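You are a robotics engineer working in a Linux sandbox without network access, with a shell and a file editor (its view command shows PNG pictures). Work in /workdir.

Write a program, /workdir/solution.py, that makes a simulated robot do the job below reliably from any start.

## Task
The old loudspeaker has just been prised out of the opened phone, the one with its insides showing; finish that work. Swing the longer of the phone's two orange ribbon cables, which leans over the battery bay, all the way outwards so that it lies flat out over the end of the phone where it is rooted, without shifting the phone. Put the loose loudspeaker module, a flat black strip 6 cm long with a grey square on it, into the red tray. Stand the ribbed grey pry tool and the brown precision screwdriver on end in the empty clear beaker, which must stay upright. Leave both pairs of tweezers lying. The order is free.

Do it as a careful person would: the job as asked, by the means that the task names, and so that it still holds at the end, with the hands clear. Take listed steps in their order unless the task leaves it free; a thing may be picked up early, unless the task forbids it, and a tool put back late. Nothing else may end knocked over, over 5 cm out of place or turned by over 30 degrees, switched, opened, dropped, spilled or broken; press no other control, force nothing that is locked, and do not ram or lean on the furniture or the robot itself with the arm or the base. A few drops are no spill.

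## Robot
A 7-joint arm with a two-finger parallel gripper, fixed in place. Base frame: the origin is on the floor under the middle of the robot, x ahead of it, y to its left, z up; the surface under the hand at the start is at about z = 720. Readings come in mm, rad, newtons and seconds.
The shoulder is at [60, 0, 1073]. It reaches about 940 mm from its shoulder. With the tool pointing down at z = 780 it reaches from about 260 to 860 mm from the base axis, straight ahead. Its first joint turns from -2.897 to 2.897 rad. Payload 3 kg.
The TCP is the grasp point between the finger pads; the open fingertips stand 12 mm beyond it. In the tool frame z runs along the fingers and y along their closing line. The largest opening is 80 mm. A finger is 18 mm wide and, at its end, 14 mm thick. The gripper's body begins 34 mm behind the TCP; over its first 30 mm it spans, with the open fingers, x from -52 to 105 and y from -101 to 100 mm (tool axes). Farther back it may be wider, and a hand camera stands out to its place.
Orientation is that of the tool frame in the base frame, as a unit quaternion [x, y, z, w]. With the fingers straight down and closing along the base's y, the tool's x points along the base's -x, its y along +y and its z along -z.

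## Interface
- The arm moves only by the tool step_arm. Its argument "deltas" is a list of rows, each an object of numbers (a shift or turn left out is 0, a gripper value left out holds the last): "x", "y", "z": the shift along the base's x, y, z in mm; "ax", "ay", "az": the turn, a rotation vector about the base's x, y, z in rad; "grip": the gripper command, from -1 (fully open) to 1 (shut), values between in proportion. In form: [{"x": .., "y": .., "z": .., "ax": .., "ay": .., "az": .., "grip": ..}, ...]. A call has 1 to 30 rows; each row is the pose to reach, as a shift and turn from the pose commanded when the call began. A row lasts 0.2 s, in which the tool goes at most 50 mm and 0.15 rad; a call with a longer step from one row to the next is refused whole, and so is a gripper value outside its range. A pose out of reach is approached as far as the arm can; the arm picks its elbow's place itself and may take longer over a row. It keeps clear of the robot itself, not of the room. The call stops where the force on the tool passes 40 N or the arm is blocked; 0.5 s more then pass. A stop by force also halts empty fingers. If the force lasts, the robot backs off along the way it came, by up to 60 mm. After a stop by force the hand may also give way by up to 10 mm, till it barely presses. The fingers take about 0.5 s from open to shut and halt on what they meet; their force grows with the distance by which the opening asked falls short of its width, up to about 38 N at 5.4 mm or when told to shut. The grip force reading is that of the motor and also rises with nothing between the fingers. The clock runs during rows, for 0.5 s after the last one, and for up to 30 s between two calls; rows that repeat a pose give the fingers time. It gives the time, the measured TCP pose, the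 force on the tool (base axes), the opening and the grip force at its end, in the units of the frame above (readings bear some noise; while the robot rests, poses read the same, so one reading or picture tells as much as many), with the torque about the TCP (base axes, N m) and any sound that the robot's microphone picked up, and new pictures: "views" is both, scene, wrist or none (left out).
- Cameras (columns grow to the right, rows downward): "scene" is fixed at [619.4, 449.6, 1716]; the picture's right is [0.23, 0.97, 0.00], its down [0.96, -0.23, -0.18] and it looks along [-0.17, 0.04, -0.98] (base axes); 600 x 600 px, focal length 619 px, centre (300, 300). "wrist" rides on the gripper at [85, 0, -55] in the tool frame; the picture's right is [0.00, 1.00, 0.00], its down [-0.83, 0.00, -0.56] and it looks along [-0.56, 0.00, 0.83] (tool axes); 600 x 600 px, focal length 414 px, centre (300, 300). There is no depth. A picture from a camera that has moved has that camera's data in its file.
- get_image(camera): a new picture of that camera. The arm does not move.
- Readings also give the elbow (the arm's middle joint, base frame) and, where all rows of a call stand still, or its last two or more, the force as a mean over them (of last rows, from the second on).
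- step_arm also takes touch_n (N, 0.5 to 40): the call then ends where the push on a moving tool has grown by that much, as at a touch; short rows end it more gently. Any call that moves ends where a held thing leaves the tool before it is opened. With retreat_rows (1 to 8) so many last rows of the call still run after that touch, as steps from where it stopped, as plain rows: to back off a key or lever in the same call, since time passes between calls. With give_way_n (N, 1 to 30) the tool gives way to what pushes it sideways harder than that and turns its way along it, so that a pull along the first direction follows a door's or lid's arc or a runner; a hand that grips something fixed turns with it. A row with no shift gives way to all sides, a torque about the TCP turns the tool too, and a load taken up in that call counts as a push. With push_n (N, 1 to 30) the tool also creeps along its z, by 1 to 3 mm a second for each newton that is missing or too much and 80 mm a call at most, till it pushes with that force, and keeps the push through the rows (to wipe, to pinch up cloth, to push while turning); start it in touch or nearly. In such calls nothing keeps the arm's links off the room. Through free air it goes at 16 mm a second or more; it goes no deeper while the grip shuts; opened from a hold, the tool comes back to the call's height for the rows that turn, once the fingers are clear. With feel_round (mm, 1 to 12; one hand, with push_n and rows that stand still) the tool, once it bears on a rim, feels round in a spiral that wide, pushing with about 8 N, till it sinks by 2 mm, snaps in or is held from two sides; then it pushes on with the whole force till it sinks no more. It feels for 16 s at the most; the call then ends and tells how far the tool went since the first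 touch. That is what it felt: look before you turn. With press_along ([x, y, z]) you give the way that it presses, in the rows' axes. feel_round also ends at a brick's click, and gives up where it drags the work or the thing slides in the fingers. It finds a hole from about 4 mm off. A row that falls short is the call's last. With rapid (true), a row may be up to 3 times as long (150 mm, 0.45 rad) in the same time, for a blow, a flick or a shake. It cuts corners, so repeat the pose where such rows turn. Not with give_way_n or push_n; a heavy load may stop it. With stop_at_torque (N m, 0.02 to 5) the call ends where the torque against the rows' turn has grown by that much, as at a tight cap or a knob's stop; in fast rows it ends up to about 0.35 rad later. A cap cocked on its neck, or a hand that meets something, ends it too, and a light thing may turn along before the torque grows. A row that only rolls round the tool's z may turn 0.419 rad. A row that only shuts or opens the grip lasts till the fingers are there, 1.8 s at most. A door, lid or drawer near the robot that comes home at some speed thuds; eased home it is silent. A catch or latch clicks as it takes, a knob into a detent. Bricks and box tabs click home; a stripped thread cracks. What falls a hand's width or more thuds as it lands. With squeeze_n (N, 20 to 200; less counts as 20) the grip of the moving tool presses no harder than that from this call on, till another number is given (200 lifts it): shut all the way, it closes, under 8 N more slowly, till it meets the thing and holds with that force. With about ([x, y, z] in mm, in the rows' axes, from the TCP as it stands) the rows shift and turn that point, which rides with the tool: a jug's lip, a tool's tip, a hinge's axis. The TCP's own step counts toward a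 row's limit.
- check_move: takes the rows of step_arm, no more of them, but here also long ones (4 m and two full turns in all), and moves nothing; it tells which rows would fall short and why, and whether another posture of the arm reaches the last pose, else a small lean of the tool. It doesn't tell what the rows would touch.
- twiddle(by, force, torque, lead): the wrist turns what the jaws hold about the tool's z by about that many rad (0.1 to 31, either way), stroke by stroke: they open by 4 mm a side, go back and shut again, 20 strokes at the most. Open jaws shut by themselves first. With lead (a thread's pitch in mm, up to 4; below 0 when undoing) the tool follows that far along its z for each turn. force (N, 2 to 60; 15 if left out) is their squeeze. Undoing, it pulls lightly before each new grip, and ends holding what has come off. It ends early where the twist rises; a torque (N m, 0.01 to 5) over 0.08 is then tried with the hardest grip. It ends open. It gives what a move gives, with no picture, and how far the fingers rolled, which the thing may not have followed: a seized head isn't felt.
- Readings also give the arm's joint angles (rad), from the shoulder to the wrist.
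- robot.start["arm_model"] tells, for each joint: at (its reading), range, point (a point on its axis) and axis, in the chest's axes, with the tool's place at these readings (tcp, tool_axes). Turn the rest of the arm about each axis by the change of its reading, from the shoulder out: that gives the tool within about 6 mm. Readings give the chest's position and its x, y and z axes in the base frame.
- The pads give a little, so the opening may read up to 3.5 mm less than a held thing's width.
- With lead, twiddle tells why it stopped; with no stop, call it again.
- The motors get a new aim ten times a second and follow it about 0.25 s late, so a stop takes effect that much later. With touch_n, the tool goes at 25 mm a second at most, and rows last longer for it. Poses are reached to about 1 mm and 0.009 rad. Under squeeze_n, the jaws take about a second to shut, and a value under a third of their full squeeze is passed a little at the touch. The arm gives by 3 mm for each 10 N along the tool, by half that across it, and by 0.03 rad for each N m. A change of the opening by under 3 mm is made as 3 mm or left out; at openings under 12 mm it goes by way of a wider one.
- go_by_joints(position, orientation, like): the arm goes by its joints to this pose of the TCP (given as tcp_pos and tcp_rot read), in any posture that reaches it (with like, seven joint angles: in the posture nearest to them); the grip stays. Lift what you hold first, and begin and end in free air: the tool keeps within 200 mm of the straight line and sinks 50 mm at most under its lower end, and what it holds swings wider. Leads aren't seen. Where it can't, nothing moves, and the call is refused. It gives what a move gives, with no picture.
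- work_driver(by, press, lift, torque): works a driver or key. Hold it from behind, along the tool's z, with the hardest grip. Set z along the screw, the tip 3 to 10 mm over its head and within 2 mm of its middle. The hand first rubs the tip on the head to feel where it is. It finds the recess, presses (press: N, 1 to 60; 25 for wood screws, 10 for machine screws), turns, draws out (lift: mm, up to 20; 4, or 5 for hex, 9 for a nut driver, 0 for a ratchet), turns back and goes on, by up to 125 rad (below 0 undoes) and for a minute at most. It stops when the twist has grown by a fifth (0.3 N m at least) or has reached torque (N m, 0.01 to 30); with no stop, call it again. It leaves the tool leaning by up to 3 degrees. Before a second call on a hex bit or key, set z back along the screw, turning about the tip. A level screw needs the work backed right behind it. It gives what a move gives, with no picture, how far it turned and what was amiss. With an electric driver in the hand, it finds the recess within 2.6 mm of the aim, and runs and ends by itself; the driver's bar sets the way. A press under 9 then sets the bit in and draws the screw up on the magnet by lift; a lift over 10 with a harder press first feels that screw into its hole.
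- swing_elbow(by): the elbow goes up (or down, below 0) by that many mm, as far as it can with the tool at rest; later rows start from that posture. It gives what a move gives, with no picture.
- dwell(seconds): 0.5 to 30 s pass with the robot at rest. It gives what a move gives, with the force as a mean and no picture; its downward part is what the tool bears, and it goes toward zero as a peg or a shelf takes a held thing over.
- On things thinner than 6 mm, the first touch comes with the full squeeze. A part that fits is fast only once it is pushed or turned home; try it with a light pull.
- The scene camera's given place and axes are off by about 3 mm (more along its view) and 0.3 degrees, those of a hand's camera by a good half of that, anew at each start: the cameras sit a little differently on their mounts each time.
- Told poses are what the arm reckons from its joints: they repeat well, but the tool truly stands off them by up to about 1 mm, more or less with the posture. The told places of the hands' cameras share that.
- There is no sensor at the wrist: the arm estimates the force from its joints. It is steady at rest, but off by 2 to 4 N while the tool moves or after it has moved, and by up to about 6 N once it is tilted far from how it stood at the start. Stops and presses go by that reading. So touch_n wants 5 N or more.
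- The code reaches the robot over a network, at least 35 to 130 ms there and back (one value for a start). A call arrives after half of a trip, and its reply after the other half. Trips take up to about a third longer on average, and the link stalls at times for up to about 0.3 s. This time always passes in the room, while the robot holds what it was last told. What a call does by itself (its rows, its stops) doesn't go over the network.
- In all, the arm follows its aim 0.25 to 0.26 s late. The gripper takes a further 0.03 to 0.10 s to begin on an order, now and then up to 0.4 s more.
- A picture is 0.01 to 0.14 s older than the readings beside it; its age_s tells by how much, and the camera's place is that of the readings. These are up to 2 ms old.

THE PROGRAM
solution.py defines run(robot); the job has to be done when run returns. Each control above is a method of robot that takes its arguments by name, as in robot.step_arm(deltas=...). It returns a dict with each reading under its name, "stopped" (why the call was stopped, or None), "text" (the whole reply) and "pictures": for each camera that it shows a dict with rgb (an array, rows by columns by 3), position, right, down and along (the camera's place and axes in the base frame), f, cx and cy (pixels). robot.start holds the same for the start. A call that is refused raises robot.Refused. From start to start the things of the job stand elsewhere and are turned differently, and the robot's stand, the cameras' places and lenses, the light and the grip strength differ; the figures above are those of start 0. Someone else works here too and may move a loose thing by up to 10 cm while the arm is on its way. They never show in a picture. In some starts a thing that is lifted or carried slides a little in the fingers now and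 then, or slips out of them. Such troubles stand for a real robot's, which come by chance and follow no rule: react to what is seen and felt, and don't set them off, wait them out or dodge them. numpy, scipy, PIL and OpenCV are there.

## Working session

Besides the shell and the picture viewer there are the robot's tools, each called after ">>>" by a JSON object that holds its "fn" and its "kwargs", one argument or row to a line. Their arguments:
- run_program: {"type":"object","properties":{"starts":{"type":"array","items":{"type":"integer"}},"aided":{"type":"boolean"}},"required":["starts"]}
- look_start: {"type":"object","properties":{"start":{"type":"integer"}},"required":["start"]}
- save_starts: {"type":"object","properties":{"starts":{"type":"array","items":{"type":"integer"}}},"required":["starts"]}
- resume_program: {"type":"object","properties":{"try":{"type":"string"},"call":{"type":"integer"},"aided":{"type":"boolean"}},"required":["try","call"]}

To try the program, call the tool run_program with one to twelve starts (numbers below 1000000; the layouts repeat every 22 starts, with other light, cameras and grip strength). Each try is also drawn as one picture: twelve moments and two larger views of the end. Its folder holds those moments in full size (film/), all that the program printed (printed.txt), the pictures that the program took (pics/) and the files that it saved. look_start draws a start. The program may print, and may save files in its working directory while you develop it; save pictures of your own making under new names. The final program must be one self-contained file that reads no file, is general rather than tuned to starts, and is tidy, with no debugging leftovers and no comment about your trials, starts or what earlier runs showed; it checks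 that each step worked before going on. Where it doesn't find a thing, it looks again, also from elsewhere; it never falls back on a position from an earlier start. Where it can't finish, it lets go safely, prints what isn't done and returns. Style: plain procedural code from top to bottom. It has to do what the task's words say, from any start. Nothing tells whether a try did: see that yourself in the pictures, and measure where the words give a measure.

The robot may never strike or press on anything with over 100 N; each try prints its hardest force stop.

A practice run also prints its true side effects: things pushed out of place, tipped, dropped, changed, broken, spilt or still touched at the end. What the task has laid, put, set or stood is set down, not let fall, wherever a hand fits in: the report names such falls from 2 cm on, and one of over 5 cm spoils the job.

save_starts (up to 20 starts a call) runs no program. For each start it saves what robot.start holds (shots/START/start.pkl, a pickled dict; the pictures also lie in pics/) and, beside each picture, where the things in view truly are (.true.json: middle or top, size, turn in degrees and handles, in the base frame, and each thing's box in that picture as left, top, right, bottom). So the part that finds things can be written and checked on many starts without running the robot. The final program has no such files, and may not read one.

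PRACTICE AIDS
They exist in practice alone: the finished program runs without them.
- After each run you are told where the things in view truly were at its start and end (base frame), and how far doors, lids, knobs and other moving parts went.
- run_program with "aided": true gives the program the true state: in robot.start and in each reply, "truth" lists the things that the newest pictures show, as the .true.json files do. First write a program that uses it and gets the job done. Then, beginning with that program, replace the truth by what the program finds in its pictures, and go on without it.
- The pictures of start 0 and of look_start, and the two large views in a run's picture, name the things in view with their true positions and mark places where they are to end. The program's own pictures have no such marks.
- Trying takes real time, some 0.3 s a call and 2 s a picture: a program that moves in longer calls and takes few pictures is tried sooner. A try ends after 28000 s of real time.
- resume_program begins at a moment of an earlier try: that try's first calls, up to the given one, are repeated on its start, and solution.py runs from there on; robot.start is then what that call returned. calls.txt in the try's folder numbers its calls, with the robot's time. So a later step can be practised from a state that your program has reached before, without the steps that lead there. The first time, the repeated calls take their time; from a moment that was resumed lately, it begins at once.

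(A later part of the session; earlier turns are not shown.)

>>> {"fn": "run_program", "kwargs": {
  "starts": [52,53,54,55,56,57,58,59,60,61,62,63],
  "aided": true
}}

```text
start 52: the program ran to its end; ended at 391 s after 148 calls; force stops 0; side effects: none; picture: runs/028_start52/film.png
truly, at the start (base frame, mm): wide orange flat cable middle [421.0, 400.0, 734.0], turned to 158.0 degrees (shut 0.0, open 180.0); old loudspeaker module middle [537.0, 450.0, 722.0], turned -90.0 degrees; red job tray middle [823.0, 224.0, 745.0], turned 74.0 degrees; ribbed pry tool middle [401.0, 635.0, 724.0], turned 171.0 degrees; clear water beaker middle [640.0, 510.0, 778.0], turned -90.0 degrees; precision screwdriver middle [438.0, 594.0, 726.0], turned -37.0 degrees; wide cable plug middle [424.0, 454.0, 764.0], turned to -11.0 degrees (shut -25.0, open 1.0); wide cable middle middle [423.0, 428.0, 747.0], turned to -7.1 degrees (shut -25.0, open 1.0); short brown flat cable middle [371.0, 406.0, 723.0], turned to -0.0 degrees (shut 0.0, open 100.0); opened phone middle [396.0, 433.0, 724.0], turned -92.0 degrees; fine tweezer leaf middle [385.0, 568.0, 724.0], turned to 8.2 degrees (shut 0.0, open 8.0); fine tweezers middle [393.0, 575.0, 724.0], turned 1.0 degrees; perforated tweezer leaf middle [391.0, 607.0, 726.0], turned to 1.7 degrees (shut 0.0, open 2.0); front camera module middle [480.0, 406.0, 722.0], turned -57.0 degrees; perforated tweezers middle [383.0, 612.0, 723.0], turned 147.0 degrees; small steel bracket middle [492.0, 470.0, 720.0], turned -90.0 degrees
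truly, at the end (base frame, mm): wide orange flat cable middle [426.0, 366.0, 727.0], turned to 0.5 degrees (shut 0.0, open 180.0); old loudspeaker module middle [823.0, 225.0, 726.0], turned -16.0 degrees; red job tray middle [823.0, 224.0, 745.0], turned 74.0 degrees; ribbed pry tool middle [650.0, 492.0, 799.0], turned 154.0 degrees; clear water beaker middle [640.0, 510.0, 778.0], turned -90.0 degrees; precision screwdriver middle [648.0, 508.0, 775.0], turned -29.0 degrees; swivel cap middle [666.0, 498.0, 830.0], turned to -9.5 degrees (shut 0.0, open 360.0); white pry card middle [519.0, 563.0, 720.0], turned -90.0 degrees; small steel bracket middle [492.0, 470.0, 720.0], turned -90.0 degrees; blue flux box middle [561.0, 644.0, 750.0], turned -46.0 degrees; front camera module middle [480.0, 406.0, 722.0], turned -57.0 degrees; solder paste box middle [528.0, 664.0, 738.0], turned -115.0 degrees; teal phone middle [785.0, 440.0, 724.0], turned -94.0 degrees; wipes box middle [602.0, 705.0, 761.0], turned -47.0 degrees; red phone middle [785.0, 550.0, 724.0], turned -82.0 degrees; sim eject pin middle [467.0, 606.0, 720.0], turned -90.0 degrees
truly, parts that move: wide orange flat cable turns from 0 (shut) to 180 (open) degrees: 158 at the start, 0.5 to 158 on the way, 0.5 at the end; wide cable plug turns from -25 (shut) to 1 (open) degrees: -11 at the start, -25 to 1 on the way, 1 at the end; wide cable middle turns from -25 (shut) to 1 (open) degrees: -7.1 at the start, -25 to -4.5 on the way, -4.5 at the end; short brown flat cable turns from 0 (shut) to 100 (open) degrees: -0 at the start, -0 to -0 on the way, -0 at the end; fine tweezer leaf turns from 0 (shut) to 8 (open) degrees: 8.2 at the start, 8.2 to 8.2 on the way, 8.2 at the end; perforated tweezer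 leaf turns from 0 (shut) to 2 (open) degrees: 1.7 at the start, 1.7 to 1.7 on the way, 1.7 at the end; old phone battery pull tab turns from -9 (shut) to 180 (open) degrees: -9 at the start, -9 to -9 on the way, -9 at the end; ports drawer slides from 0 (shut) to 105 (open) mm: 0 at the start, 0 to 0 on the way, 0 at the end
All done.

start 53: the program ran to its end; ended at 458 s after 165 calls; force stops 0; side effects: none; picture: runs/028_start53/film.png
truly, at the start (base frame, mm): wide orange flat cable middle [545.0, 91.0, 734.0], turned to 158.0 degrees (shut 0.0, open 180.0); old loudspeaker module middle [663.0, 45.0, 722.0], turned -135.0 degrees; red job tray middle [702.0, -323.0, 745.0], turned -117.0 degrees; ribbed pry tool middle [697.0, 272.0, 724.0], turned 126.0 degrees; clear water beaker middle [769.0, 60.0, 778.0], turned -24.0 degrees; precision screwdriver middle [694.0, 216.0, 726.0], turned -82.0 degrees; ports drawer middle [436.0, -270.0, 839.0], slid to 0.0 (shut 0.0, open 105.0); cameras drawer middle [374.0, -332.0, 839.0], slid to 0.0 (shut 0.0, open 105.0); brackets drawer middle [436.0, -270.0, 788.0], slid to 0.0 (shut 0.0, open 105.0); small parts cabinet middle [371.0, -329.0, 798.0], turned 45.0 degrees; old phone battery pull tab middle [490.0, -56.0, 722.0], turned to -9.0 degrees (shut -9.0, open 180.0); trays drawer middle [374.0, -332.0, 788.0], slid to 0.0 (shut 0.0, open 105.0); old phone battery middle [489.0, -17.0, 722.0], turned 180.0 degrees; scrap drawer middle [436.0, -270.0, 737.0], slid to 0.0 (shut 0.0, open 105.0); old phone battery lead middle [541.0, 4.0, 723.0], turned to -0.1 degrees (shut -10.0, open 170.0); speakers drawer middle [313.0, -393.0, 839.0], slid to 0.0 (shut 0.0, open 105.0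)
truly, at the end (base frame, mm): wide orange flat cable middle [525.0, 64.0, 727.0], turned to 0.3 degrees (shut 0.0, open 180.0); old loudspeaker module middle [712.0, -302.0, 726.0], turned 153.0 degrees; red job tray middle [702.0, -323.0, 745.0], turned -117.0 degrees; ribbed pry tool middle [774.0, 64.0, 793.0], turned -147.0 degrees; clear water beaker middle [769.0, 60.0, 778.0], turned -24.0 degrees; precision screwdriver middle [772.0, 50.0, 776.0], turned -78.0 degrees; swivel cap middle [776.0, 32.0, 831.0], turned to -3.9 degrees (shut 0.0, open 360.0); white pry card middle [730.0, 137.0, 720.0], turned -135.0 degrees; small steel bracket middle [645.0, 91.0, 720.0], turned -135.0 degrees; blue flux box middle [817.0, 165.0, 750.0], turned -91.0 degrees; front camera module middle [591.0, 54.0, 722.0], turned -102.0 degrees; solder paste box middle [807.0, 202.0, 738.0], turned -160.0 degrees; sim eject pin middle [723.0, 204.0, 720.0], turned -135.0 degrees; wipes box middle [889.0, 179.0, 761.0], turned -92.0 degrees; clear parts tub middle [854.0, 204.0, 750.0], turned -91.0 degrees; navy tin lid middle [800.0, 236.0, 736.0], turned -135.0 degrees
truly, parts that move: wide orange flat cable turns from 0 (shut) to 180 (open) degrees: 158 at the start, 0.3 to 158 on the way, 0.3 at the end; ports drawer slides from 0 (shut) to 105 (open) mm: 0 at the start, 0 to 0 on the way, 0 at the end; cameras drawer slides from 0 (shut) to 105 (open) mm: 0 at the start, 0 to 0 on the way, 0 at the end; brackets drawer slides from 0 (shut) to 105 (open) mm: 0 at the start, 0 to 0 on the way, 0 at the end; old phone battery pull tab turns from -9 (shut) to 180 (open) degrees: -9 at the start, -9 to -9 on the way, -9 at the end; trays drawer slides from 0 (shut) to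 105 (open) mm: 0 at the start, 0 to 0 on the way, 0 at the end; scrap drawer slides from 0 (shut) to 105 (open) mm: 0 at the start, 0 to 0 on the way, 0 at the end; old phone battery lead turns from -10 (shut) to 170 (open) degrees: -0.1 at the start, -0.1 to -0.1 on the way, -0.1 at the end
stand_tool: the screwdriver is not where it was
check_tool: the screwdriver does not stand in the beaker
All done.

start 54: the program ran to its end; ended at 535 s after 193 calls; force stops 0; side effects: none; picture: runs/028_start54/film.png
truly, at the start (base frame, mm): wide orange flat cable middle [371.0, 400.0, 734.0], turned to 158.0 degrees (shut 0.0, open 180.0); old loudspeaker module middle [487.0, 450.0, 722.0], turned -90.0 degrees; red job tray middle [763.0, 138.0, 745.0], turned 168.0 degrees; ribbed pry tool middle [351.0, 635.0, 724.0], turned 171.0 degrees; clear water beaker middle [591.0, 541.0, 778.0], turned 86.0 degrees; precision screwdriver middle [389.0, 594.0, 726.0], turned -37.0 degrees; ports drawer middle [549.0, 67.0, 839.0], slid to 0.0 (shut 0.0, open 105.0); old phone battery middle [408.0, 284.0, 722.0], turned -136.0 degrees; old phone battery pull tab middle [437.0, 256.0, 722.0], turned to -9.0 degrees (shut -9.0, open 180.0); old phone battery lead middle [430.0, 335.0, 723.0], turned to -0.1 degrees (shut -10.0, open 170.0); wide cable plug middle [374.0, 453.0, 764.0], turned to -11.0 degrees (shut -25.0, open 1.0); wide cable middle middle [373.0, 428.0, 747.0], turned to -7.1 degrees (shut -25.0, open 1.0); front camera module middle [430.0, 406.0, 722.0], turned -57.0 degrees; short brown flat cable middle [321.0, 406.0, 723.0], turned to -0.0 degrees (shut 0.0, open 100.0); opened phone middle [346.0, 433.0, 724.0],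 turned -92.0 degrees; cameras drawer middle [549.0, -20.0, 839.0], slid to 0.0 (shut 0.0, open 105.0)
truly, at the end (base frame, mm): old loudspeaker module middle [762.0, 138.0, 726.0], turned -102.0 degrees; red job tray middle [763.0, 138.0, 745.0], turned 168.0 degrees; ribbed pry tool middle [593.0, 549.0, 793.0], turned -128.0 degrees; clear water beaker middle [592.0, 541.0, 778.0], turned 86.0 degrees; precision screwdriver middle [601.0, 537.0, 776.0], turned -30.0 degrees; swivel cap middle [617.0, 528.0, 832.0], turned to 8.6 degrees (shut 0.0, open 360.0); blue flux box middle [511.0, 644.0, 750.0], turned -46.0 degrees; white pry card middle [469.0, 563.0, 720.0], turned -90.0 degrees; small steel bracket middle [442.0, 470.0, 720.0], turned -90.0 degrees; wipes box middle [552.0, 705.0, 761.0], turned -47.0 degrees; solder paste box middle [479.0, 663.0, 738.0], turned -115.0 degrees; clear parts tub middle [510.0, 698.0, 750.0], turned -46.0 degrees; sim eject pin middle [417.0, 606.0, 720.0], turned -90.0 degrees; black port tester middle [552.0, 705.0, 736.0], turned -44.0 degrees; navy tin lid middle [449.0, 683.0, 736.0], turned -90.0 degrees; amber heat tape roll middle [483.0, 708.0, 740.0], turned -90.0 degrees
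truly, parts that move: wide orange flat cable turns from 0 (shut) to 180 (open) degrees: 158 at the start, 1 to 158 on the way, 1 at the end; ports drawer slides from 0 (shut) to 105 (open) mm: 0 at the start, 0 to 0 on the way, 0 at the end; old phone battery pull tab turns from -9 (shut) to 180 (open) degrees: -9 at the start, -9 to -9 on the way, -9 at the end; old phone battery lead turns from -10 (shut) to 170 (open) degrees: -0.1 at the start, -0.1 to -0.1 on the way, -0.1 at the end; wide cable plug turns from -25 (shut) to 1 (open) degrees: -11 at the start, -25 to 1 on the way, 1 at the end; wide cable middle turns from -25 (shut) to 1 (open) degrees: -7.1 at the start, -25 to -5.3 on the way, -5.3 at the end; short brown flat cable turns from 0 (shut) to 100 (open) degrees: -0 at the start, -0 to -0 on the way, -0 at the end; cameras drawer slides from 0 (shut) to 105 (open) mm: 0 at the start, 0 to 0 on the way, 0 at the end
stand_tool: it slipped out of the fingers
check_tool: the pry tool does not stand in the beaker
stand_tool: it slipped out of the fingers
check_tool: the pry tool does not stand in the beaker
All done.

start 55: the program ran to its end; ended at 417 s after 162 calls; force stops 0; side effects: none; picture: runs/028_start55/film.png
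truly, at the start (base frame, mm): wide orange flat cable middle [471.0, 400.0, 734.0], turned to 158.0 degrees (shut 0.0, open 180.0); old loudspeaker module middle [587.0, 450.0, 722.0], turned -90.0 degrees; red job tray middle [685.0, 280.0, 745.0], turned -90.0 degrees; ribbed pry tool middle [451.0, 635.0, 724.0], turned 171.0 degrees; clear water beaker middle [675.0, 487.0, 778.0], turned 51.0 degrees; precision screwdriver middle [488.0, 594.0, 726.0], turned -37.0 degrees; wide cable plug middle [474.0, 454.0, 764.0], turned to -11.0 degrees (shut -25.0, open 1.0); wide cable middle middle [473.0, 428.0, 747.0], turned to -7.1 degrees (shut -25.0, open 1.0); short brown flat cable middle [421.0, 406.0, 723.0], turned to -0.0 degrees (shut 0.0, open 100.0); opened phone middle [446.0, 433.0, 724.0], turned -92.0 degrees; fine tweezer leaf middle [435.0, 568.0, 724.0], turned to 8.2 degrees (shut 0.0, open 8.0); fine tweezers middle [443.0, 575.0, 724.0], turned 1.0 degrees; perforated tweezer leaf middle [441.0, 607.0, 726.0], turned to 1.7 degrees (shut 0.0, open 2.0); perforated tweezers middle [433.0, 612.0, 723.0], turned 147.0 degrees
truly, at the end (base frame, mm): wide orange flat cable middle [476.0, 366.0, 727.0], turned to 0.0 degrees (shut 0.0, open 180.0); old loudspeaker module middle [685.0, 280.0, 726.0], turned -91.0 degrees; red job tray middle [685.0, 280.0, 745.0], turned -90.0 degrees; ribbed pry tool middle [688.0, 556.0, 794.0], turned 152.0 degrees; clear water beaker middle [678.0, 550.0, 778.0], turned 51.0 degrees; precision screwdriver middle [674.0, 550.0, 769.0], turned -24.0 degrees; swivel cap middle [704.0, 537.0, 818.0], turned to 4.0 degrees (shut 0.0, open 360.0); blue flux box middle [611.0, 644.0, 750.0], turned -46.0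 degrees; white pry card middle [569.0, 563.0, 720.0], turned -90.0 degrees; solder paste box middle [578.0, 664.0, 738.0], turned -115.0 degrees; wipes box middle [652.0, 705.0, 761.0], turned -47.0 degrees; clear parts tub middle [610.0, 698.0, 750.0], turned -46.0 degrees; sim eject pin middle [517.0, 606.0, 720.0], turned -90.0 degrees; black port tester middle [652.0, 705.0, 736.0], turned -44.0 degrees; navy tin lid middle [549.0, 683.0, 736.0], turned -90.0 degrees; amber heat tape roll middle [583.0, 708.0, 740.0], turned -90.0 degrees
truly, parts that move: wide orange flat cable turns from 0 (shut) to 180 (open) degrees: 158 at the start, 0 to 158 on the way, 0 at the end; wide cable plug turns from -25 (shut) to 1 (open) degrees: -11 at the start, -25 to -6.1 on the way, -6.1 at the end; wide cable middle turns from -25 (shut) to 1 (open) degrees: -7.1 at the start, -25 to -0.2 on the way, -0.2 at the end; short brown flat cable turns from 0 (shut) to 100 (open) degrees: -0 at the start, -0 to -0 on the way, -0 at the end; fine tweezer leaf turns from 0 (shut) to 8 (open) degrees: 8.2 at the start, 8.2 to 8.2 on the way, 8.2 at the end; perforated tweezer leaf turns from 0 (shut) to 2 (open) degrees: 1.7 at the start, 1.7 to 1.7 on the way, 1.7 at the end; old phone battery pull tab turns from -9 (shut) to 180 (open) degrees: -9 at the start, -9 to -9 on the way, -9 at the end; old phone battery lead turns from -10 (shut) to 170 (open) degrees: -0.1 at the start, -0.1 to -0.1 on the way, -0.1 at the end
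stow_speaker: the fingers did not close on the loudspeaker
check_speaker: the loudspeaker has not been set down
All done.

start 56: the program ran to its end; ended at 527 s after 198 calls; force stops 0; side effects: none; picture: runs/028_start56/film.png
truly, at the start (base frame, mm): wide orange flat cable middle [421.0, 350.0, 734.0], turned to 158.0 degrees (shut 0.0, open 180.0); old loudspeaker module middle [537.0, 400.0, 722.0], turned -90.0 degrees; red job tray middle [678.0, 234.0, 745.0], turned -93.0 degrees; ribbed pry tool middle [401.0, 585.0, 724.0], turned 171.0 degrees; clear water beaker middle [632.0, 484.0, 778.0], turned -132.0 degrees; precision screwdriver middle [439.0, 544.0, 726.0], turned -37.0 degrees; ports drawer middle [599.0, 17.0, 839.0], slid to 0.0 (shut 0.0, open 105.0); old phone battery middle [458.0, 234.0, 722.0], turned -136.0 degrees; wide cable plug middle [424.0, 403.0, 764.0], turned to -11.0 degrees (shut -25.0, open 1.0); old phone battery pull tab middle [486.0, 206.0, 722.0], turned to -9.0 degrees (shut -9.0, open 180.0); wide cable middle middle [423.0, 378.0, 747.0], turned to -7.1 degrees (shut -25.0, open 1.0); old phone battery lead middle [480.0, 285.0, 723.0], turned to -0.1 degrees (shut -10.0, open 170.0); short brown flat cable middle [371.0, 356.0, 723.0], turned to -0.0 degrees (shut 0.0, open 100.0); opened phone middle [396.0, 383.0, 724.0], turned -92.0 degrees; front camera module middle [480.0, 356.0, 722.0], turned -57.0 degrees
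truly, at the end (base frame, mm): wide orange flat cable middle [426.0, 316.0, 727.0], turned to -0.0 degrees (shut 0.0, open 180.0); old loudspeaker module middle [679.0, 235.0, 726.0], turned -153.0 degrees; red job tray middle [678.0, 234.0, 745.0], turned -93.0 degrees; ribbed pry tool middle [639.0, 482.0, 793.0], turned -162.0 degrees; clear water beaker middle [632.0, 484.0, 778.0], turned -132.0 degrees; precision screwdriver middle [640.0, 488.0, 770.0], turned 142.0 degrees; swivel cap middle [615.0, 507.0, 819.0], turned to 13.9 degrees (shut 0.0, open 360.0); blue flux box middle [562.0, 594.0, 750.0], turned -46.0 degrees; white pry card middle [519.0, 513.0, 720.0], turned -90.0 degrees; small steel bracket middle [492.0, 420.0, 720.0], turned -90.0 degrees; solder paste box middle [529.0, 614.0, 738.0], turned -115.0 degrees; wipes box middle [602.0, 656.0, 761.0], turned -47.0 degrees; front camera module middle [480.0, 356.0, 722.0], turned -57.0 degrees; sim eject pin middle [467.0, 556.0, 720.0], turned -90.0 degrees; clear parts tub middle [561.0, 649.0, 750.0], turned -46.0 degrees; black port tester middle [603.0, 656.0, 736.0], turned -44.0 degrees
truly, parts that move: wide orange flat cable turns from 0 (shut) to 180 (open) degrees: 158 at the start, -0 to 158 on the way, -0 at the end; ports drawer slides from 0 (shut) to 105 (open) mm: 0 at the start, 0 to 0 on the way, 0 at the end; wide cable plug turns from -25 (shut) to 1 (open) degrees: -11 at the start, -25 to 1 on the way, 1 at the end; old phone battery pull tab turns from -9 (shut) to 180 (open) degrees: -9 at the start, -9 to -9 on the way, -9 at the end; wide cable middle turns from -25 (shut) to 1 (open) degrees: -7.1 at the start, -25 to -3.7 on the way, -3.7 at the end; old phone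 battery lead turns from -10 (shut) to 170 (open) degrees: -0.1 at the start, -0.1 to -0.1 on the way, -0.1 at the end; short brown flat cable turns from 0 (shut) to 100 (open) degrees: -0 at the start, -0 to -0 on the way, -0 at the end; brackets drawer slides from 0 (shut) to 105 (open) mm: 0 at the start, 0 to 0 on the way, 0 at the end
stand_tool: it slipped out of the fingers
check_tool: the pry tool does not stand in the beaker
stand_tool: the pry tool has shifted
check_tool: the pry tool does not stand in the beaker
All done.

start 57: the program ran to its end; ended at 401 s after 146 calls; force stops 0; side effects: none; picture: runs/028_start57/film.png
truly, at the start (base frame, mm): wide orange flat cable middle [421.0, 350.0, 734.0], turned to 158.0 degrees (shut 0.0, open 180.0); old loudspeaker module middle [537.0, 400.0, 722.0], turned -90.0 degrees; red job tray middle [675.0, 212.0, 745.0], turned 84.0 degrees; ribbed pry tool middle [401.0, 585.0, 724.0], turned 171.0 degrees; clear water beaker middle [625.0, 388.0, 778.0], turned 170.0 degrees; precision screwdriver middle [439.0, 544.0, 726.0], turned -37.0 degrees
truly, at the end (base frame, mm): wide orange flat cable middle [426.0, 316.0, 727.0], turned to -0.0 degrees (shut 0.0, open 180.0); old loudspeaker module middle [679.0, 237.0, 726.0], turned 174.0 degrees; red job tray middle [676.0, 212.0, 745.0], turned 84.0 degrees; ribbed pry tool middle [628.0, 444.0, 793.0], turned -45.0 degrees; clear water beaker middle [635.0, 442.0, 778.0], turned 170.0 degrees; precision screwdriver middle [634.0, 453.0, 776.0], turned 101.0 degrees; swivel cap middle [630.0, 470.0, 832.0], turned to 0.8 degrees (shut 0.0, open 360.0); small steel bracket middle [492.0, 420.0, 720.0], turned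 -90.0 degrees; white pry card middle [519.0, 513.0, 720.0], turned -90.0 degrees; front camera module middle [480.0, 356.0, 722.0], turned -57.0 degrees; blue flux box middle [561.0, 594.0, 750.0], turned -46.0 degrees; teal phone middle [785.0, 390.0, 724.0], turned -94.0 degrees; solder paste box middle [529.0, 613.0, 738.0], turned -115.0 degrees; sim eject pin middle [467.0, 556.0, 720.0], turned -90.0 degrees; red phone middle [785.0, 500.0, 724.0], turned -82.0 degrees; opened phone middle [396.0, 384.0, 724.0], turned -92.0 degrees
truly, parts that move: wide orange flat cable turns from 0 (shut) to 180 (open) degrees: 158 at the start, -0 to 158 on the way, -0 at the end; short brown flat cable turns from 0 (shut) to 100 (open) degrees: -0 at the start, -0 to -0 on the way, -0 at the end; wide cable plug turns from -25 (shut) to 1 (open) degrees: -11 at the start, -25 to 1 on the way, 1 at the end; wide cable middle turns from -25 (shut) to 1 (open) degrees: -7.1 at the start, -25 to -3.7 on the way, -3.7 at the end; old phone battery pull tab turns from -9 (shut) to 180 (open) degrees: -9 at the start, -9 to -9 on the way, -9 at the end; fine tweezer leaf turns from 0 (shut) to 8 (open) degrees: 8.2 at the start, 8.2 to 8.2 on the way, 8.2 at the end; perforated tweezer leaf turns from 0 (shut) to 2 (open) degrees: 1.7 at the start, 1.7 to 1.7 on the way, 1.7 at the end; swivel cap turns from 0 (shut) to 360 (open) degrees: 0 at the start, -0.7 to 0.8 on the way, 0.8 at the end
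All done.

start 58: the program ran to its end; ended at 649 s after 249 calls; force stops 0; side effects: none; picture: runs/028_start58/film.png
truly, at the start (base frame, mm): wide orange flat cable middle [321.0, 500.0, 734.0], turned to 158.0 degrees (shut 0.0, open 180.0); old loudspeaker module middle [437.0, 550.0, 722.0], turned -90.0 degrees; red job tray middle [560.0, 369.0, 745.0], turned 85.0 degrees; ribbed pry tool middle [301.0, 735.0, 724.0], turned 171.0 degrees; clear water beaker middle [533.0, 586.0, 778.0], turned -36.0 degrees; precision screwdriver middle [339.0, 694.0, 726.0], turned -37.0 degrees; wide cable plug middle [324.0, 553.0, 764.0], turned to -11.0 degrees (shut -25.0, open 1.0); wide cable middle middle [323.0, 528.0, 747.0], turned to -7.1 degrees (shut -25.0, open 1.0); old phone battery middle [358.0, 384.0, 722.0], turned -136.0 degrees; old phone battery lead middle [380.0, 435.0, 723.0], turned to -0.1 degrees (shut -10.0, open 170.0); old phone battery pull tab middle [387.0, 356.0, 722.0], turned to -9.0 degrees (shut -9.0, open 180.0); short brown flat cable middle [271.0, 506.0, 723.0], turned to -0.0 degrees (shut 0.0, open 100.0); front camera module middle [380.0, 506.0, 722.0], turned -57.0 degrees; opened phone middle [296.0, 533.0, 724.0], turned -92.0 degrees; ports drawer middle [499.0, 167.0, 839.0], slid to 0.0 (shut 0.0, open 105.0); small steel bracket middle [392.0, 570.0, 720.0], turned -90.0 degrees
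truly, at the end (base frame, mm): wide orange flat cable middle [326.0, 466.0, 727.0], turned to -0.0 degrees (shut 0.0, open 180.0); old loudspeaker module middle [562.0, 371.0, 726.0], turned -5.0 degrees; red job tray middle [560.0, 369.0, 745.0], turned 85.0 degrees; ribbed pry tool middle [525.0, 585.0, 794.0], turned -21.0 degrees; clear water beaker middle [533.0, 586.0, 778.0], turned -36.0 degrees; precision screwdriver middle [537.0, 598.0, 776.0], turned 63.0 degrees; swivel cap middle [545.0, 612.0, 832.0], turned to -4.1 degrees (shut 0.0, open 360.0); small steel bracket middle [392.0, 570.0, 720.0], turned -90.0 degrees; white pry card middle [419.0, 663.0, 720.0], turned -90.0 degrees; front camera module middle [380.0, 506.0, 722.0], turned -57.0 degrees; blue flux box middle [472.0, 752.0, 749.0], turned -43.0 degrees; teal phone middle [685.0, 540.0, 724.0], turned -94.0 degrees; sim eject pin middle [367.0, 706.0, 720.0], turned -90.0 degrees; solder paste box middle [439.0, 770.0, 738.0], turned -112.0 degrees; red phone middle [685.0, 650.0, 724.0], turned -82.0 degrees; opened phone middle [296.0, 533.0, 724.0], turned -92.0 degrees
truly, parts that move: wide orange flat cable turns from 0 (shut) to 180 (open) degrees: 158 at the start, 0 to 158 on the way, -0 at the end; wide cable plug turns from -25 (shut) to 1 (open) degrees: -11 at the start, -25 to 1 on the way, 1 at the end; wide cable middle turns from -25 (shut) to 1 (open) degrees: -7.1 at the start, -25 to -3.7 on the way, -3.7 at the end; old phone battery lead turns from -10 (shut) to 170 (open) degrees: -0.1 at the start, -0.1 to -0.1 on the way, -0.1 at the end; old phone battery pull tab turns from -9 (shut) to 180 (open) degrees: -9 at the start, -9 to -9 on the way, -9 at the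 end; short brown flat cable turns from 0 (shut) to 100 (open) degrees: -0 at the start, -0 to -0 on the way, -0 at the end; ports drawer slides from 0 (shut) to 105 (open) mm: 0 at the start, 0 to 0 on the way, 0 at the end; brackets drawer slides from 0 (shut) to 105 (open) mm: 0 at the start, 0 to 0 on the way, 0 at the end
stand_tool: it slipped out of the fingers
check_tool: the screwdriver does not stand in the beaker
stand_tool: it slipped out of the fingers
check_tool: the pry tool does not stand in the beaker
stand_tool: the fingers did not close on the pry tool
check_tool: the pry tool does not stand in the beaker
All done.

start 59: the program ran to its end; ended at 1187 s after 459 calls; force stops 0; side effects: none; picture: runs/028_start59/film.png
truly, at the start (base frame, mm): wide orange flat cable middle [545.0, 91.0, 734.0], turned to 158.0 degrees (shut 0.0, open 180.0); old loudspeaker module middle [663.0, 45.0, 722.0], turned -135.0 degrees; red job tray middle [612.0, -145.0, 745.0], turned -135.0 degrees; ribbed pry tool middle [697.0, 272.0, 724.0], turned 126.0 degrees; clear water beaker middle [925.0, 64.0, 778.0], turned 136.0 degrees; precision screwdriver middle [694.0, 216.0, 726.0], turned -82.0 degrees; ports drawer middle [436.0, -270.0, 839.0], slid to 0.0 (shut 0.0, open 105.0); small parts cabinet middle [371.0, -329.0, 798.0], turned 45.0 degrees; old phone battery pull tab middle [490.0, -56.0, 722.0], turned to -9.0 degrees (shut -9.0, open 180.0)
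truly, at the end (base frame, mm): wide orange flat cable middle [524.0, 64.0, 727.0], turned to 0.7 degrees (shut 0.0, open 180.0); old loudspeaker module middle [612.0, -144.0, 726.0], turned -134.0 degrees; red job tray middle [612.0, -145.0, 745.0], turned -135.0 degrees; ribbed pry tool middle [945.0, 52.0, 802.0], turned 151.0 degrees; clear water beaker middle [925.0, 64.0, 778.0], turned 137.0 degrees; precision screwdriver middle [936.0, 73.0, 777.0], turned 26.0 degrees; swivel cap middle [949.0, 80.0, 834.0], turned to 64.8 degrees (shut 0.0, open 360.0); wipes box middle [889.0, 179.0, 761.0], turned -92.0 degrees; blue flux box middle [817.0, 165.0, 750.0], turned -91.0 degrees; black port tester middle [889.0, 179.0, 736.0], turned -89.0 degrees; stickers box middle [895.0, 226.0, 754.0], turned -90.0 degrees; clear parts tub middle [854.0, 204.0, 750.0], turned -91.0 degrees; solder paste box middle [807.0, 202.0, 738.0], turned -160.0 degrees; amber heat tape roll middle [842.0, 230.0, 740.0], turned -135.0 degrees; red phone middle [909.0, -60.0, 724.0], turned -127.0 degrees; black circuit board middle [1036.0, 46.0, 721.0], turned -143.0 degrees
truly, parts that move: wide orange flat cable turns from 0 (shut) to 180 (open) degrees: 158 at the start, 0.7 to 158 on the way, 0.7 at the end; ports drawer slides from 0 (shut) to 105 (open) mm: 0 at the start, 0 to 0 on the way, 0 at the end; old phone battery pull tab turns from -9 (shut) to 180 (open) degrees: -9 at the start, -9 to -9 on the way, -9 at the end; old phone battery lead turns from -10 (shut) to 170 (open) degrees: -0.1 at the start, -0.1 to -0.1 on the way, -0.1 at the end; wide cable middle turns from -25 (shut) to 1 (open) degrees: -7.1 at the start, -25 to -0.8 on the way, -0.8 at the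 end; wide cable plug turns from -25 (shut) to 1 (open) degrees: -11 at the start, -25 to -7.1 on the way, -7.1 at the end; short brown flat cable turns from 0 (shut) to 100 (open) degrees: -0 at the start, -0 to -0 on the way, -0 at the end; alcohol pump dish slides from 0 (shut) to 4 (open) mm: -0 at the start, -0 to -0 on the way, -0 at the end
stand_tool: it slipped out of the fingers
check_tool: the screwdriver does not stand in the beaker
stand_tool: the screwdriver is nowhere to be seen
check_tool: the screwdriver does not stand in the beaker
stand_tool: the screwdriver is nowhere to be seen
check_tool: the screwdriver does not stand in the beaker
stand_tool: the screwdriver is nowhere to be seen
check_tool: the screwdriver does not stand in the beaker
stand_tool: the fingers did not close on the screwdriver
check_tool: the screwdriver does not stand in the beaker
stand_tool: the screwdriver is nowhere to be seen
check_tool: the screwdriver does not stand in the beaker
check_tool: the screwdriver does not stand in the beaker
All done.

start 60: the program ran to its end; ended at 389 s after 144 calls; force stops 0; side effects: none; picture: runs/028_start60/film.png
truly, at the start (base frame, mm): wide orange flat cable middle [321.0, 500.0, 734.0], turned to 158.0 degrees (shut 0.0, open 180.0); old loudspeaker module middle [437.0, 550.0, 722.0], turned -90.0 degrees; red job tray middle [715.0, 346.0, 745.0], turned 81.0 degrees; ribbed pry tool middle [301.0, 735.0, 724.0], turned 171.0 degrees; clear water beaker middle [532.0, 593.0, 778.0], turned 155.0 degrees; precision screwdriver middle [338.0, 694.0, 726.0], turned -37.0 degrees; ports drawer middle [499.0, 167.0, 839.0], slid to 0.0 (shut 0.0, open 105.0); old phone battery pull tab middle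 [386.0, 356.0, 722.0], turned to -9.0 degrees (shut -9.0, open 180.0); old phone battery middle [358.0, 384.0, 722.0], turned -136.0 degrees; old phone battery lead middle [380.0, 435.0, 723.0], turned to -0.1 degrees (shut -10.0, open 170.0); cameras drawer middle [499.0, 80.0, 839.0], slid to 0.0 (shut 0.0, open 105.0); wide cable plug middle [324.0, 554.0, 764.0], turned to -11.0 degrees (shut -25.0, open 1.0); wide cable middle middle [323.0, 528.0, 747.0], turned to -7.1 degrees (shut -25.0, open 1.0); front camera module middle [380.0, 506.0, 722.0], turned -57.0 degrees; short brown flat cable middle [271.0, 506.0, 723.0], turned to -0.0 degrees (shut 0.0, open 100.0); small parts cabinet middle [495.0, 80.0, 798.0], turned 90.0 degrees
truly, at the end (base frame, mm): wide orange flat cable middle [326.0, 466.0, 727.0], turned to -0.0 degrees (shut 0.0, open 180.0); old loudspeaker module middle [715.0, 345.0, 726.0], turned -40.0 degrees; red job tray middle [715.0, 346.0, 745.0], turned 81.0 degrees; ribbed pry tool middle [541.0, 674.0, 799.0], turned 149.0 degrees; clear water beaker middle [520.0, 671.0, 778.0], turned 155.0 degrees; precision screwdriver middle [516.0, 672.0, 769.0], turned -25.0 degrees; swivel cap middle [546.0, 658.0, 818.0], turned to 4.7 degrees (shut 0.0, open 360.0); blue flux box middle [461.0, 744.0, 750.0], turned -46.0 degrees; white pry card middle [419.0, 663.0, 720.0], turned -90.0 degrees; solder paste box middle [428.0, 764.0, 738.0], turned -115.0 degrees; wipes box middle [502.0, 805.0, 761.0], turned -47.0 degrees; small steel bracket middle [392.0, 570.0, 720.0], turned -90.0 degrees; clear parts tub middle [460.0, 798.0, 750.0], turned -46.0 degrees; sim eject pin middle [367.0, 706.0, 720.0], turned -90.0 degrees;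 black port tester middle [502.0, 805.0, 736.0], turned -44.0 degrees; navy tin lid middle [399.0, 783.0, 736.0], turned -90.0 degrees
truly, parts that move: wide orange flat cable turns from 0 (shut) to 180 (open) degrees: 158 at the start, -0 to 158 on the way, -0 at the end; ports drawer slides from 0 (shut) to 105 (open) mm: 0 at the start, 0 to 0 on the way, 0 at the end; old phone battery pull tab turns from -9 (shut) to 180 (open) degrees: -9 at the start, -9 to -9 on the way, -9 at the end; old phone battery lead turns from -10 (shut) to 170 (open) degrees: -0.1 at the start, -0.1 to -0.1 on the way, -0.1 at the end; cameras drawer slides from 0 (shut) to 105 (open) mm: 0 at the start, 0 to 0 on the way, 0 at the end; wide cable plug turns from -25 (shut) to 1 (open) degrees: -11 at the start, -24.5 to 1 on the way, 1 at the end; wide cable middle turns from -25 (shut) to 1 (open) degrees: -7.1 at the start, -25 to -3.7 on the way, -3.7 at the end; short brown flat cable turns from 0 (shut) to 100 (open) degrees: -0 at the start, -0 to -0 on the way, -0 at the end
All done.

start 61: the program ran to its end; ended at 450 s after 166 calls; force stops 0; side effects: none; picture: runs/028_start61/film.png
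truly, at the start (base frame, mm): wide orange flat cable middle [421.0, 450.0, 734.0], turned to 158.0 degrees (shut 0.0, open 180.0); old loudspeaker module middle [537.0, 500.0, 722.0], turned -90.0 degrees; red job tray middle [826.0, 291.0, 745.0], turned 97.0 degrees; ribbed pry tool middle [401.0, 685.0, 724.0], turned 171.0 degrees; clear water beaker middle [650.0, 583.0, 778.0], turned -177.0 degrees; precision screwdriver middle [439.0, 644.0, 726.0], turned -37.0 degrees; old phone battery middle [458.0, 334.0, 722.0], turned -136.0 degrees; old phone battery pull tab middle [487.0, 306.0, 722.0], turned to -9.0 degrees (shut -9.0, open 180.0); small parts cabinet middle [595.0, 30.0, 798.0], turned 90.0 degrees
truly, at the end (base frame, mm): wide orange flat cable middle [426.0, 416.0, 728.0], turned to 2.7 degrees (shut 0.0, open 180.0); old loudspeaker module middle [802.0, 314.0, 726.0], turned -114.0 degrees; red job tray middle [826.0, 291.0, 745.0], turned 97.0 degrees; ribbed pry tool middle [663.0, 566.0, 800.0], turned 160.0 degrees; clear water beaker middle [650.0, 583.0, 778.0], turned -177.0 degrees; precision screwdriver middle [661.0, 580.0, 776.0], turned -14.0 degrees; swivel cap middle [677.0, 575.0, 832.0], turned to 3.5 degrees (shut 0.0, open 360.0); blue flux box middle [561.0, 694.0, 750.0], turned -46.0 degrees; white pry card middle [519.0, 613.0, 720.0], turned -90.0 degrees; wipes box middle [602.0, 755.0, 761.0], turned -47.0 degrees; solder paste box middle [529.0, 713.0, 738.0], turned -115.0 degrees; red phone middle [785.0, 600.0, 724.0], turned -82.0 degrees; front camera module middle [480.0, 456.0, 722.0], turned -57.0 degrees; clear parts tub middle [560.0, 748.0, 750.0], turned -46.0 degrees; teal phone middle [785.0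, 490.0, 724.0], turned -94.0 degrees; sim eject pin middle [467.0, 656.0, 720.0], turned -90.0 degrees
truly, parts that move: wide orange flat cable turns from 0 (shut) to 180 (open) degrees: 158 at the start, 2.7 to 158 on the way, 2.7 at the end; old phone battery pull tab turns from -9 (shut) to 180 (open) degrees: -9 at the start, -9 to -9 on the way, -9 at the end; short brown flat cable turns from 0 (shut) to 100 (open) degrees: -0 at the start, -0 to -0 on the way, -0 at the end; old phone battery lead turns from -10 (shut) to 170 (open) degrees: -0.1 at the start, -0.1 to -0.1 on the way, -0.1 at the end; wide cable middle turns from -25 (shut) to 1 (open) degrees: -7.1 at the start, -25 to -7.1 on the way, -8.1 at the end; wide cable plug turns from -25 (shut) to 1 (open) degrees: -11 at the start, -25 to 1 on the way, 1 at the end; swivel cap turns from 0 (shut) to 360 (open) degrees: 0 at the start, -4.2 to 7.2 on the way, 3.5 at the end; fine tweezer leaf turns from 0 (shut) to 8 (open) degrees: 8.2 at the start, 8.2 to 8.2 on the way, 8.2 at the end
stow_speaker: the fingers did not close on the loudspeaker
check_speaker: the loudspeaker has not been set down
All done.

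start 62: the program ran to its end; ended at 525 s after 193 calls; force stops 0; side effects: none; picture: runs/028_start62/film.png
truly, at the start (base frame, mm): wide orange flat cable middle [521.0, 450.0, 734.0], turned to 158.0 degrees (shut 0.0, open 180.0); old loudspeaker module middle [637.0, 500.0, 722.0], turned -90.0 degrees; red job tray middle [771.0, 325.0, 745.0], turned 94.0 degrees; ribbed pry tool middle [501.0, 685.0, 724.0], turned 171.0 degrees; clear water beaker middle [695.0, 588.0, 778.0], turned -165.0 degrees; precision screwdriver middle [538.0, 644.0, 726.0], turned -37.0 degrees; wide cable plug middle [524.0, 504.0, 764.0], turned to -11.0 degrees (shut -25.0, open 1.0); short brown flat cable middle [471.0, 456.0, 723.0], turned to -0.0 degrees (shut 0.0, open 100.0); wide cable middle middle [523.0, 478.0, 747.0], turned to -7.1 degrees (shut -25.0, open 1.0); opened phone middle [496.0, 483.0, 724.0], turned -92.0 degrees; old phone battery middle [558.0, 334.0, 722.0], turned -136.0 degrees; old phone battery lead middle [580.0, 385.0, 723.0], turned to -0.1 degrees (shut -10.0, open 170.0); front camera module middle [580.0, 456.0, 722.0], turned -57.0 degrees; fine tweezer leaf middle [485.0, 618.0, 724.0], turned to 8.2 degrees (shut 0.0, open 8.0); fine tweezers middle [493.0, 625.0, 724.0], turned 1.0 degrees; small steel bracket middle [592.0, 520.0, 720.0], turned -90.0 degrees
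truly, at the end (base frame, mm): wide orange flat cable middle [526.0, 416.0, 727.0], turned to -0.0 degrees (shut 0.0, open 180.0); old loudspeaker module middle [774.0, 275.0, 726.0], turned -87.0 degrees; red job tray middle [771.0, 325.0, 745.0], turned 94.0 degrees; ribbed pry tool middle [699.0, 600.0, 794.0], turned -170.0 degrees; clear water beaker middle [695.0, 588.0, 778.0], turned -165.0 degrees; precision screwdriver middle [692.0, 585.0, 769.0], turned 18.0 degrees; swivel cap middle [723.0, 595.0, 818.0], turned to 27.4 degrees (shut 0.0, open 360.0); white pry card middle [619.0, 613.0, 720.0], turned -90.0 degrees; blue flux box middle [661.0, 694.0, 750.0], turned -46.0 degrees; small steel bracket middle [592.0, 520.0, 720.0], turned -90.0 degrees; solder paste box middle [628.0, 714.0, 738.0], turned -115.0 degrees; sim eject pin middle [567.0, 656.0, 720.0], turned -90.0 degrees; front camera module middle [580.0, 456.0, 722.0], turned -57.0 degrees; wipes box middle [702.0, 755.0, 761.0], turned -47.0 degrees; clear parts tub middle [660.0, 748.0, 750.0], turned -46.0 degrees; navy tin lid middle [599.0, 733.0, 736.0], turned -90.0 degrees
truly, parts that move: wide orange flat cable turns from 0 (shut) to 180 (open) degrees: 158 at the start, -0 to 158 on the way, -0 at the end; wide cable plug turns from -25 (shut) to 1 (open) degrees: -11 at the start, -25 to 1 on the way, 1 at the end; short brown flat cable turns from 0 (shut) to 100 (open) degrees: -0 at the start, -0 to -0 on the way, -0 at the end; wide cable middle turns from -25 (shut) to 1 (open) degrees: -7.1 at the start, -25 to -3.7 on the way, -3.7 at the end; old phone battery lead turns from -10 (shut) to 170 (open) degrees: -0.1 at the start, -0.1 to -0.1 on the way, -0.1 at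 the end; fine tweezer leaf turns from 0 (shut) to 8 (open) degrees: 8.2 at the start, 8.2 to 8.2 on the way, 8.2 at the end; old phone battery pull tab turns from -9 (shut) to 180 (open) degrees: -9 at the start, -9 to -9 on the way, -9 at the end; ports drawer slides from 0 (shut) to 105 (open) mm: 0 at the start, 0 to 0 on the way, 0 at the end
stow_speaker: the loudspeaker is not where it was
check_speaker: the loudspeaker has not been set down
stand_tool: it slipped out of the fingers
check_tool: the screwdriver does not stand in the beaker
All done.

start 63: the program ran to its end; ended at 386 s after 148 calls; force stops 0; side effects: none; picture: runs/028_start63/film.png
truly, at the start (base frame, mm): wide orange flat cable middle [471.0, 350.0, 734.0], turned to 158.0 degrees (shut 0.0, open 180.0); old loudspeaker module middle [587.0, 400.0, 722.0], turned -90.0 degrees; red job tray middle [810.0, 219.0, 745.0], turned -101.0 degrees; ribbed pry tool middle [451.0, 585.0, 724.0], turned 171.0 degrees; clear water beaker middle [676.0, 446.0, 778.0], turned 156.0 degrees; precision screwdriver middle [488.0, 544.0, 726.0], turned -37.0 degrees; wide cable plug middle [474.0, 404.0, 764.0], turned to -11.0 degrees (shut -25.0, open 1.0); wide cable middle middle [473.0, 378.0, 747.0], turned to -7.1 degrees (shut -25.0, open 1.0); short brown flat cable middle [421.0, 356.0, 723.0], turned to -0.0 degrees (shut 0.0, open 100.0); opened phone middle [446.0, 383.0, 724.0], turned -92.0 degrees; front camera module middle [530.0, 356.0, 722.0], turned -57.0 degrees; fine tweezer leaf middle [435.0, 518.0, 724.0], turned to 8.2 degrees (shut 0.0, open 8.0); fine tweezers middle [443.0, 525.0, 724.0], turned 1.0 degrees; small steel bracket middle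 [542.0, 420.0, 720.0], turned -90.0 degrees; old phone battery lead middle [530.0, 285.0, 723.0], turned to -0.1 degrees (shut -10.0, open 170.0); swivel cap middle [535.0, 509.0, 728.0], turned to 0.0 degrees (shut 0.0, open 360.0)
truly, at the end (base frame, mm): wide orange flat cable middle [476.0, 316.0, 727.0], turned to 1.7 degrees (shut 0.0, open 180.0); old loudspeaker module middle [806.0, 194.0, 726.0], turned -11.0 degrees; red job tray middle [810.0, 219.0, 745.0], turned -101.0 degrees; ribbed pry tool middle [681.0, 533.0, 793.0], turned 36.0 degrees; clear water beaker middle [687.0, 536.0, 778.0], turned 160.0 degrees; precision screwdriver middle [701.0, 530.0, 777.0], turned -29.0 degrees; swivel cap middle [713.0, 524.0, 834.0], turned to 9.4 degrees (shut 0.0, open 360.0); blue flux box middle [611.0, 594.0, 750.0], turned -46.0 degrees; wipes box middle [652.0, 655.0, 761.0], turned -47.0 degrees; solder paste box middle [578.0, 614.0, 738.0], turned -115.0 degrees; white pry card middle [569.0, 513.0, 720.0], turned -90.0 degrees; clear parts tub middle [610.0, 648.0, 750.0], turned -46.0 degrees; black port tester middle [652.0, 655.0, 736.0], turned -44.0 degrees; amber heat tape roll middle [583.0, 658.0, 740.0], turned -90.0 degrees; navy tin lid middle [549.0, 633.0, 736.0], turned -90.0 degrees; stickers box middle [623.0, 693.0, 754.0], turned -45.0 degrees
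truly, parts that move: wide orange flat cable turns from 0 (shut) to 180 (open) degrees: 158 at the start, 1.7 to 158 on the way, 1.7 at the end; wide cable plug turns from -25 (shut) to 1 (open) degrees: -11 at the start, -25 to 1 on the way, 1 at the end; wide cable middle turns from -25 (shut) to 1 (open) degrees: -7.1 at the start, -25 to -6.5 on the way, -6.5 at the end; short brown flat cable turns from 0 (shut) to 100 (open) degrees: -0 at the start, -0 to -0 on the way, -0 at the end; fine tweezer leaf turns from 0 (shut) to 8 (open) degrees: 8.2 at the start, 8.2 to 8.2 on the way, 8.2 at the end; old phone battery lead turns from -10 (shut) to 170 (open) degrees: -0.1 at the start, -0.1 to -0.1 on the way, -0.1 at the end; swivel cap turns from 0 (shut) to 360 (open) degrees: 0 at the start, -2.2 to 11 on the way, 9.4 at the end; old phone battery pull tab turns from -9 (shut) to 180 (open) degrees: -9 at the start, -9 to -9 on the way, -9 at the end
All done.
```

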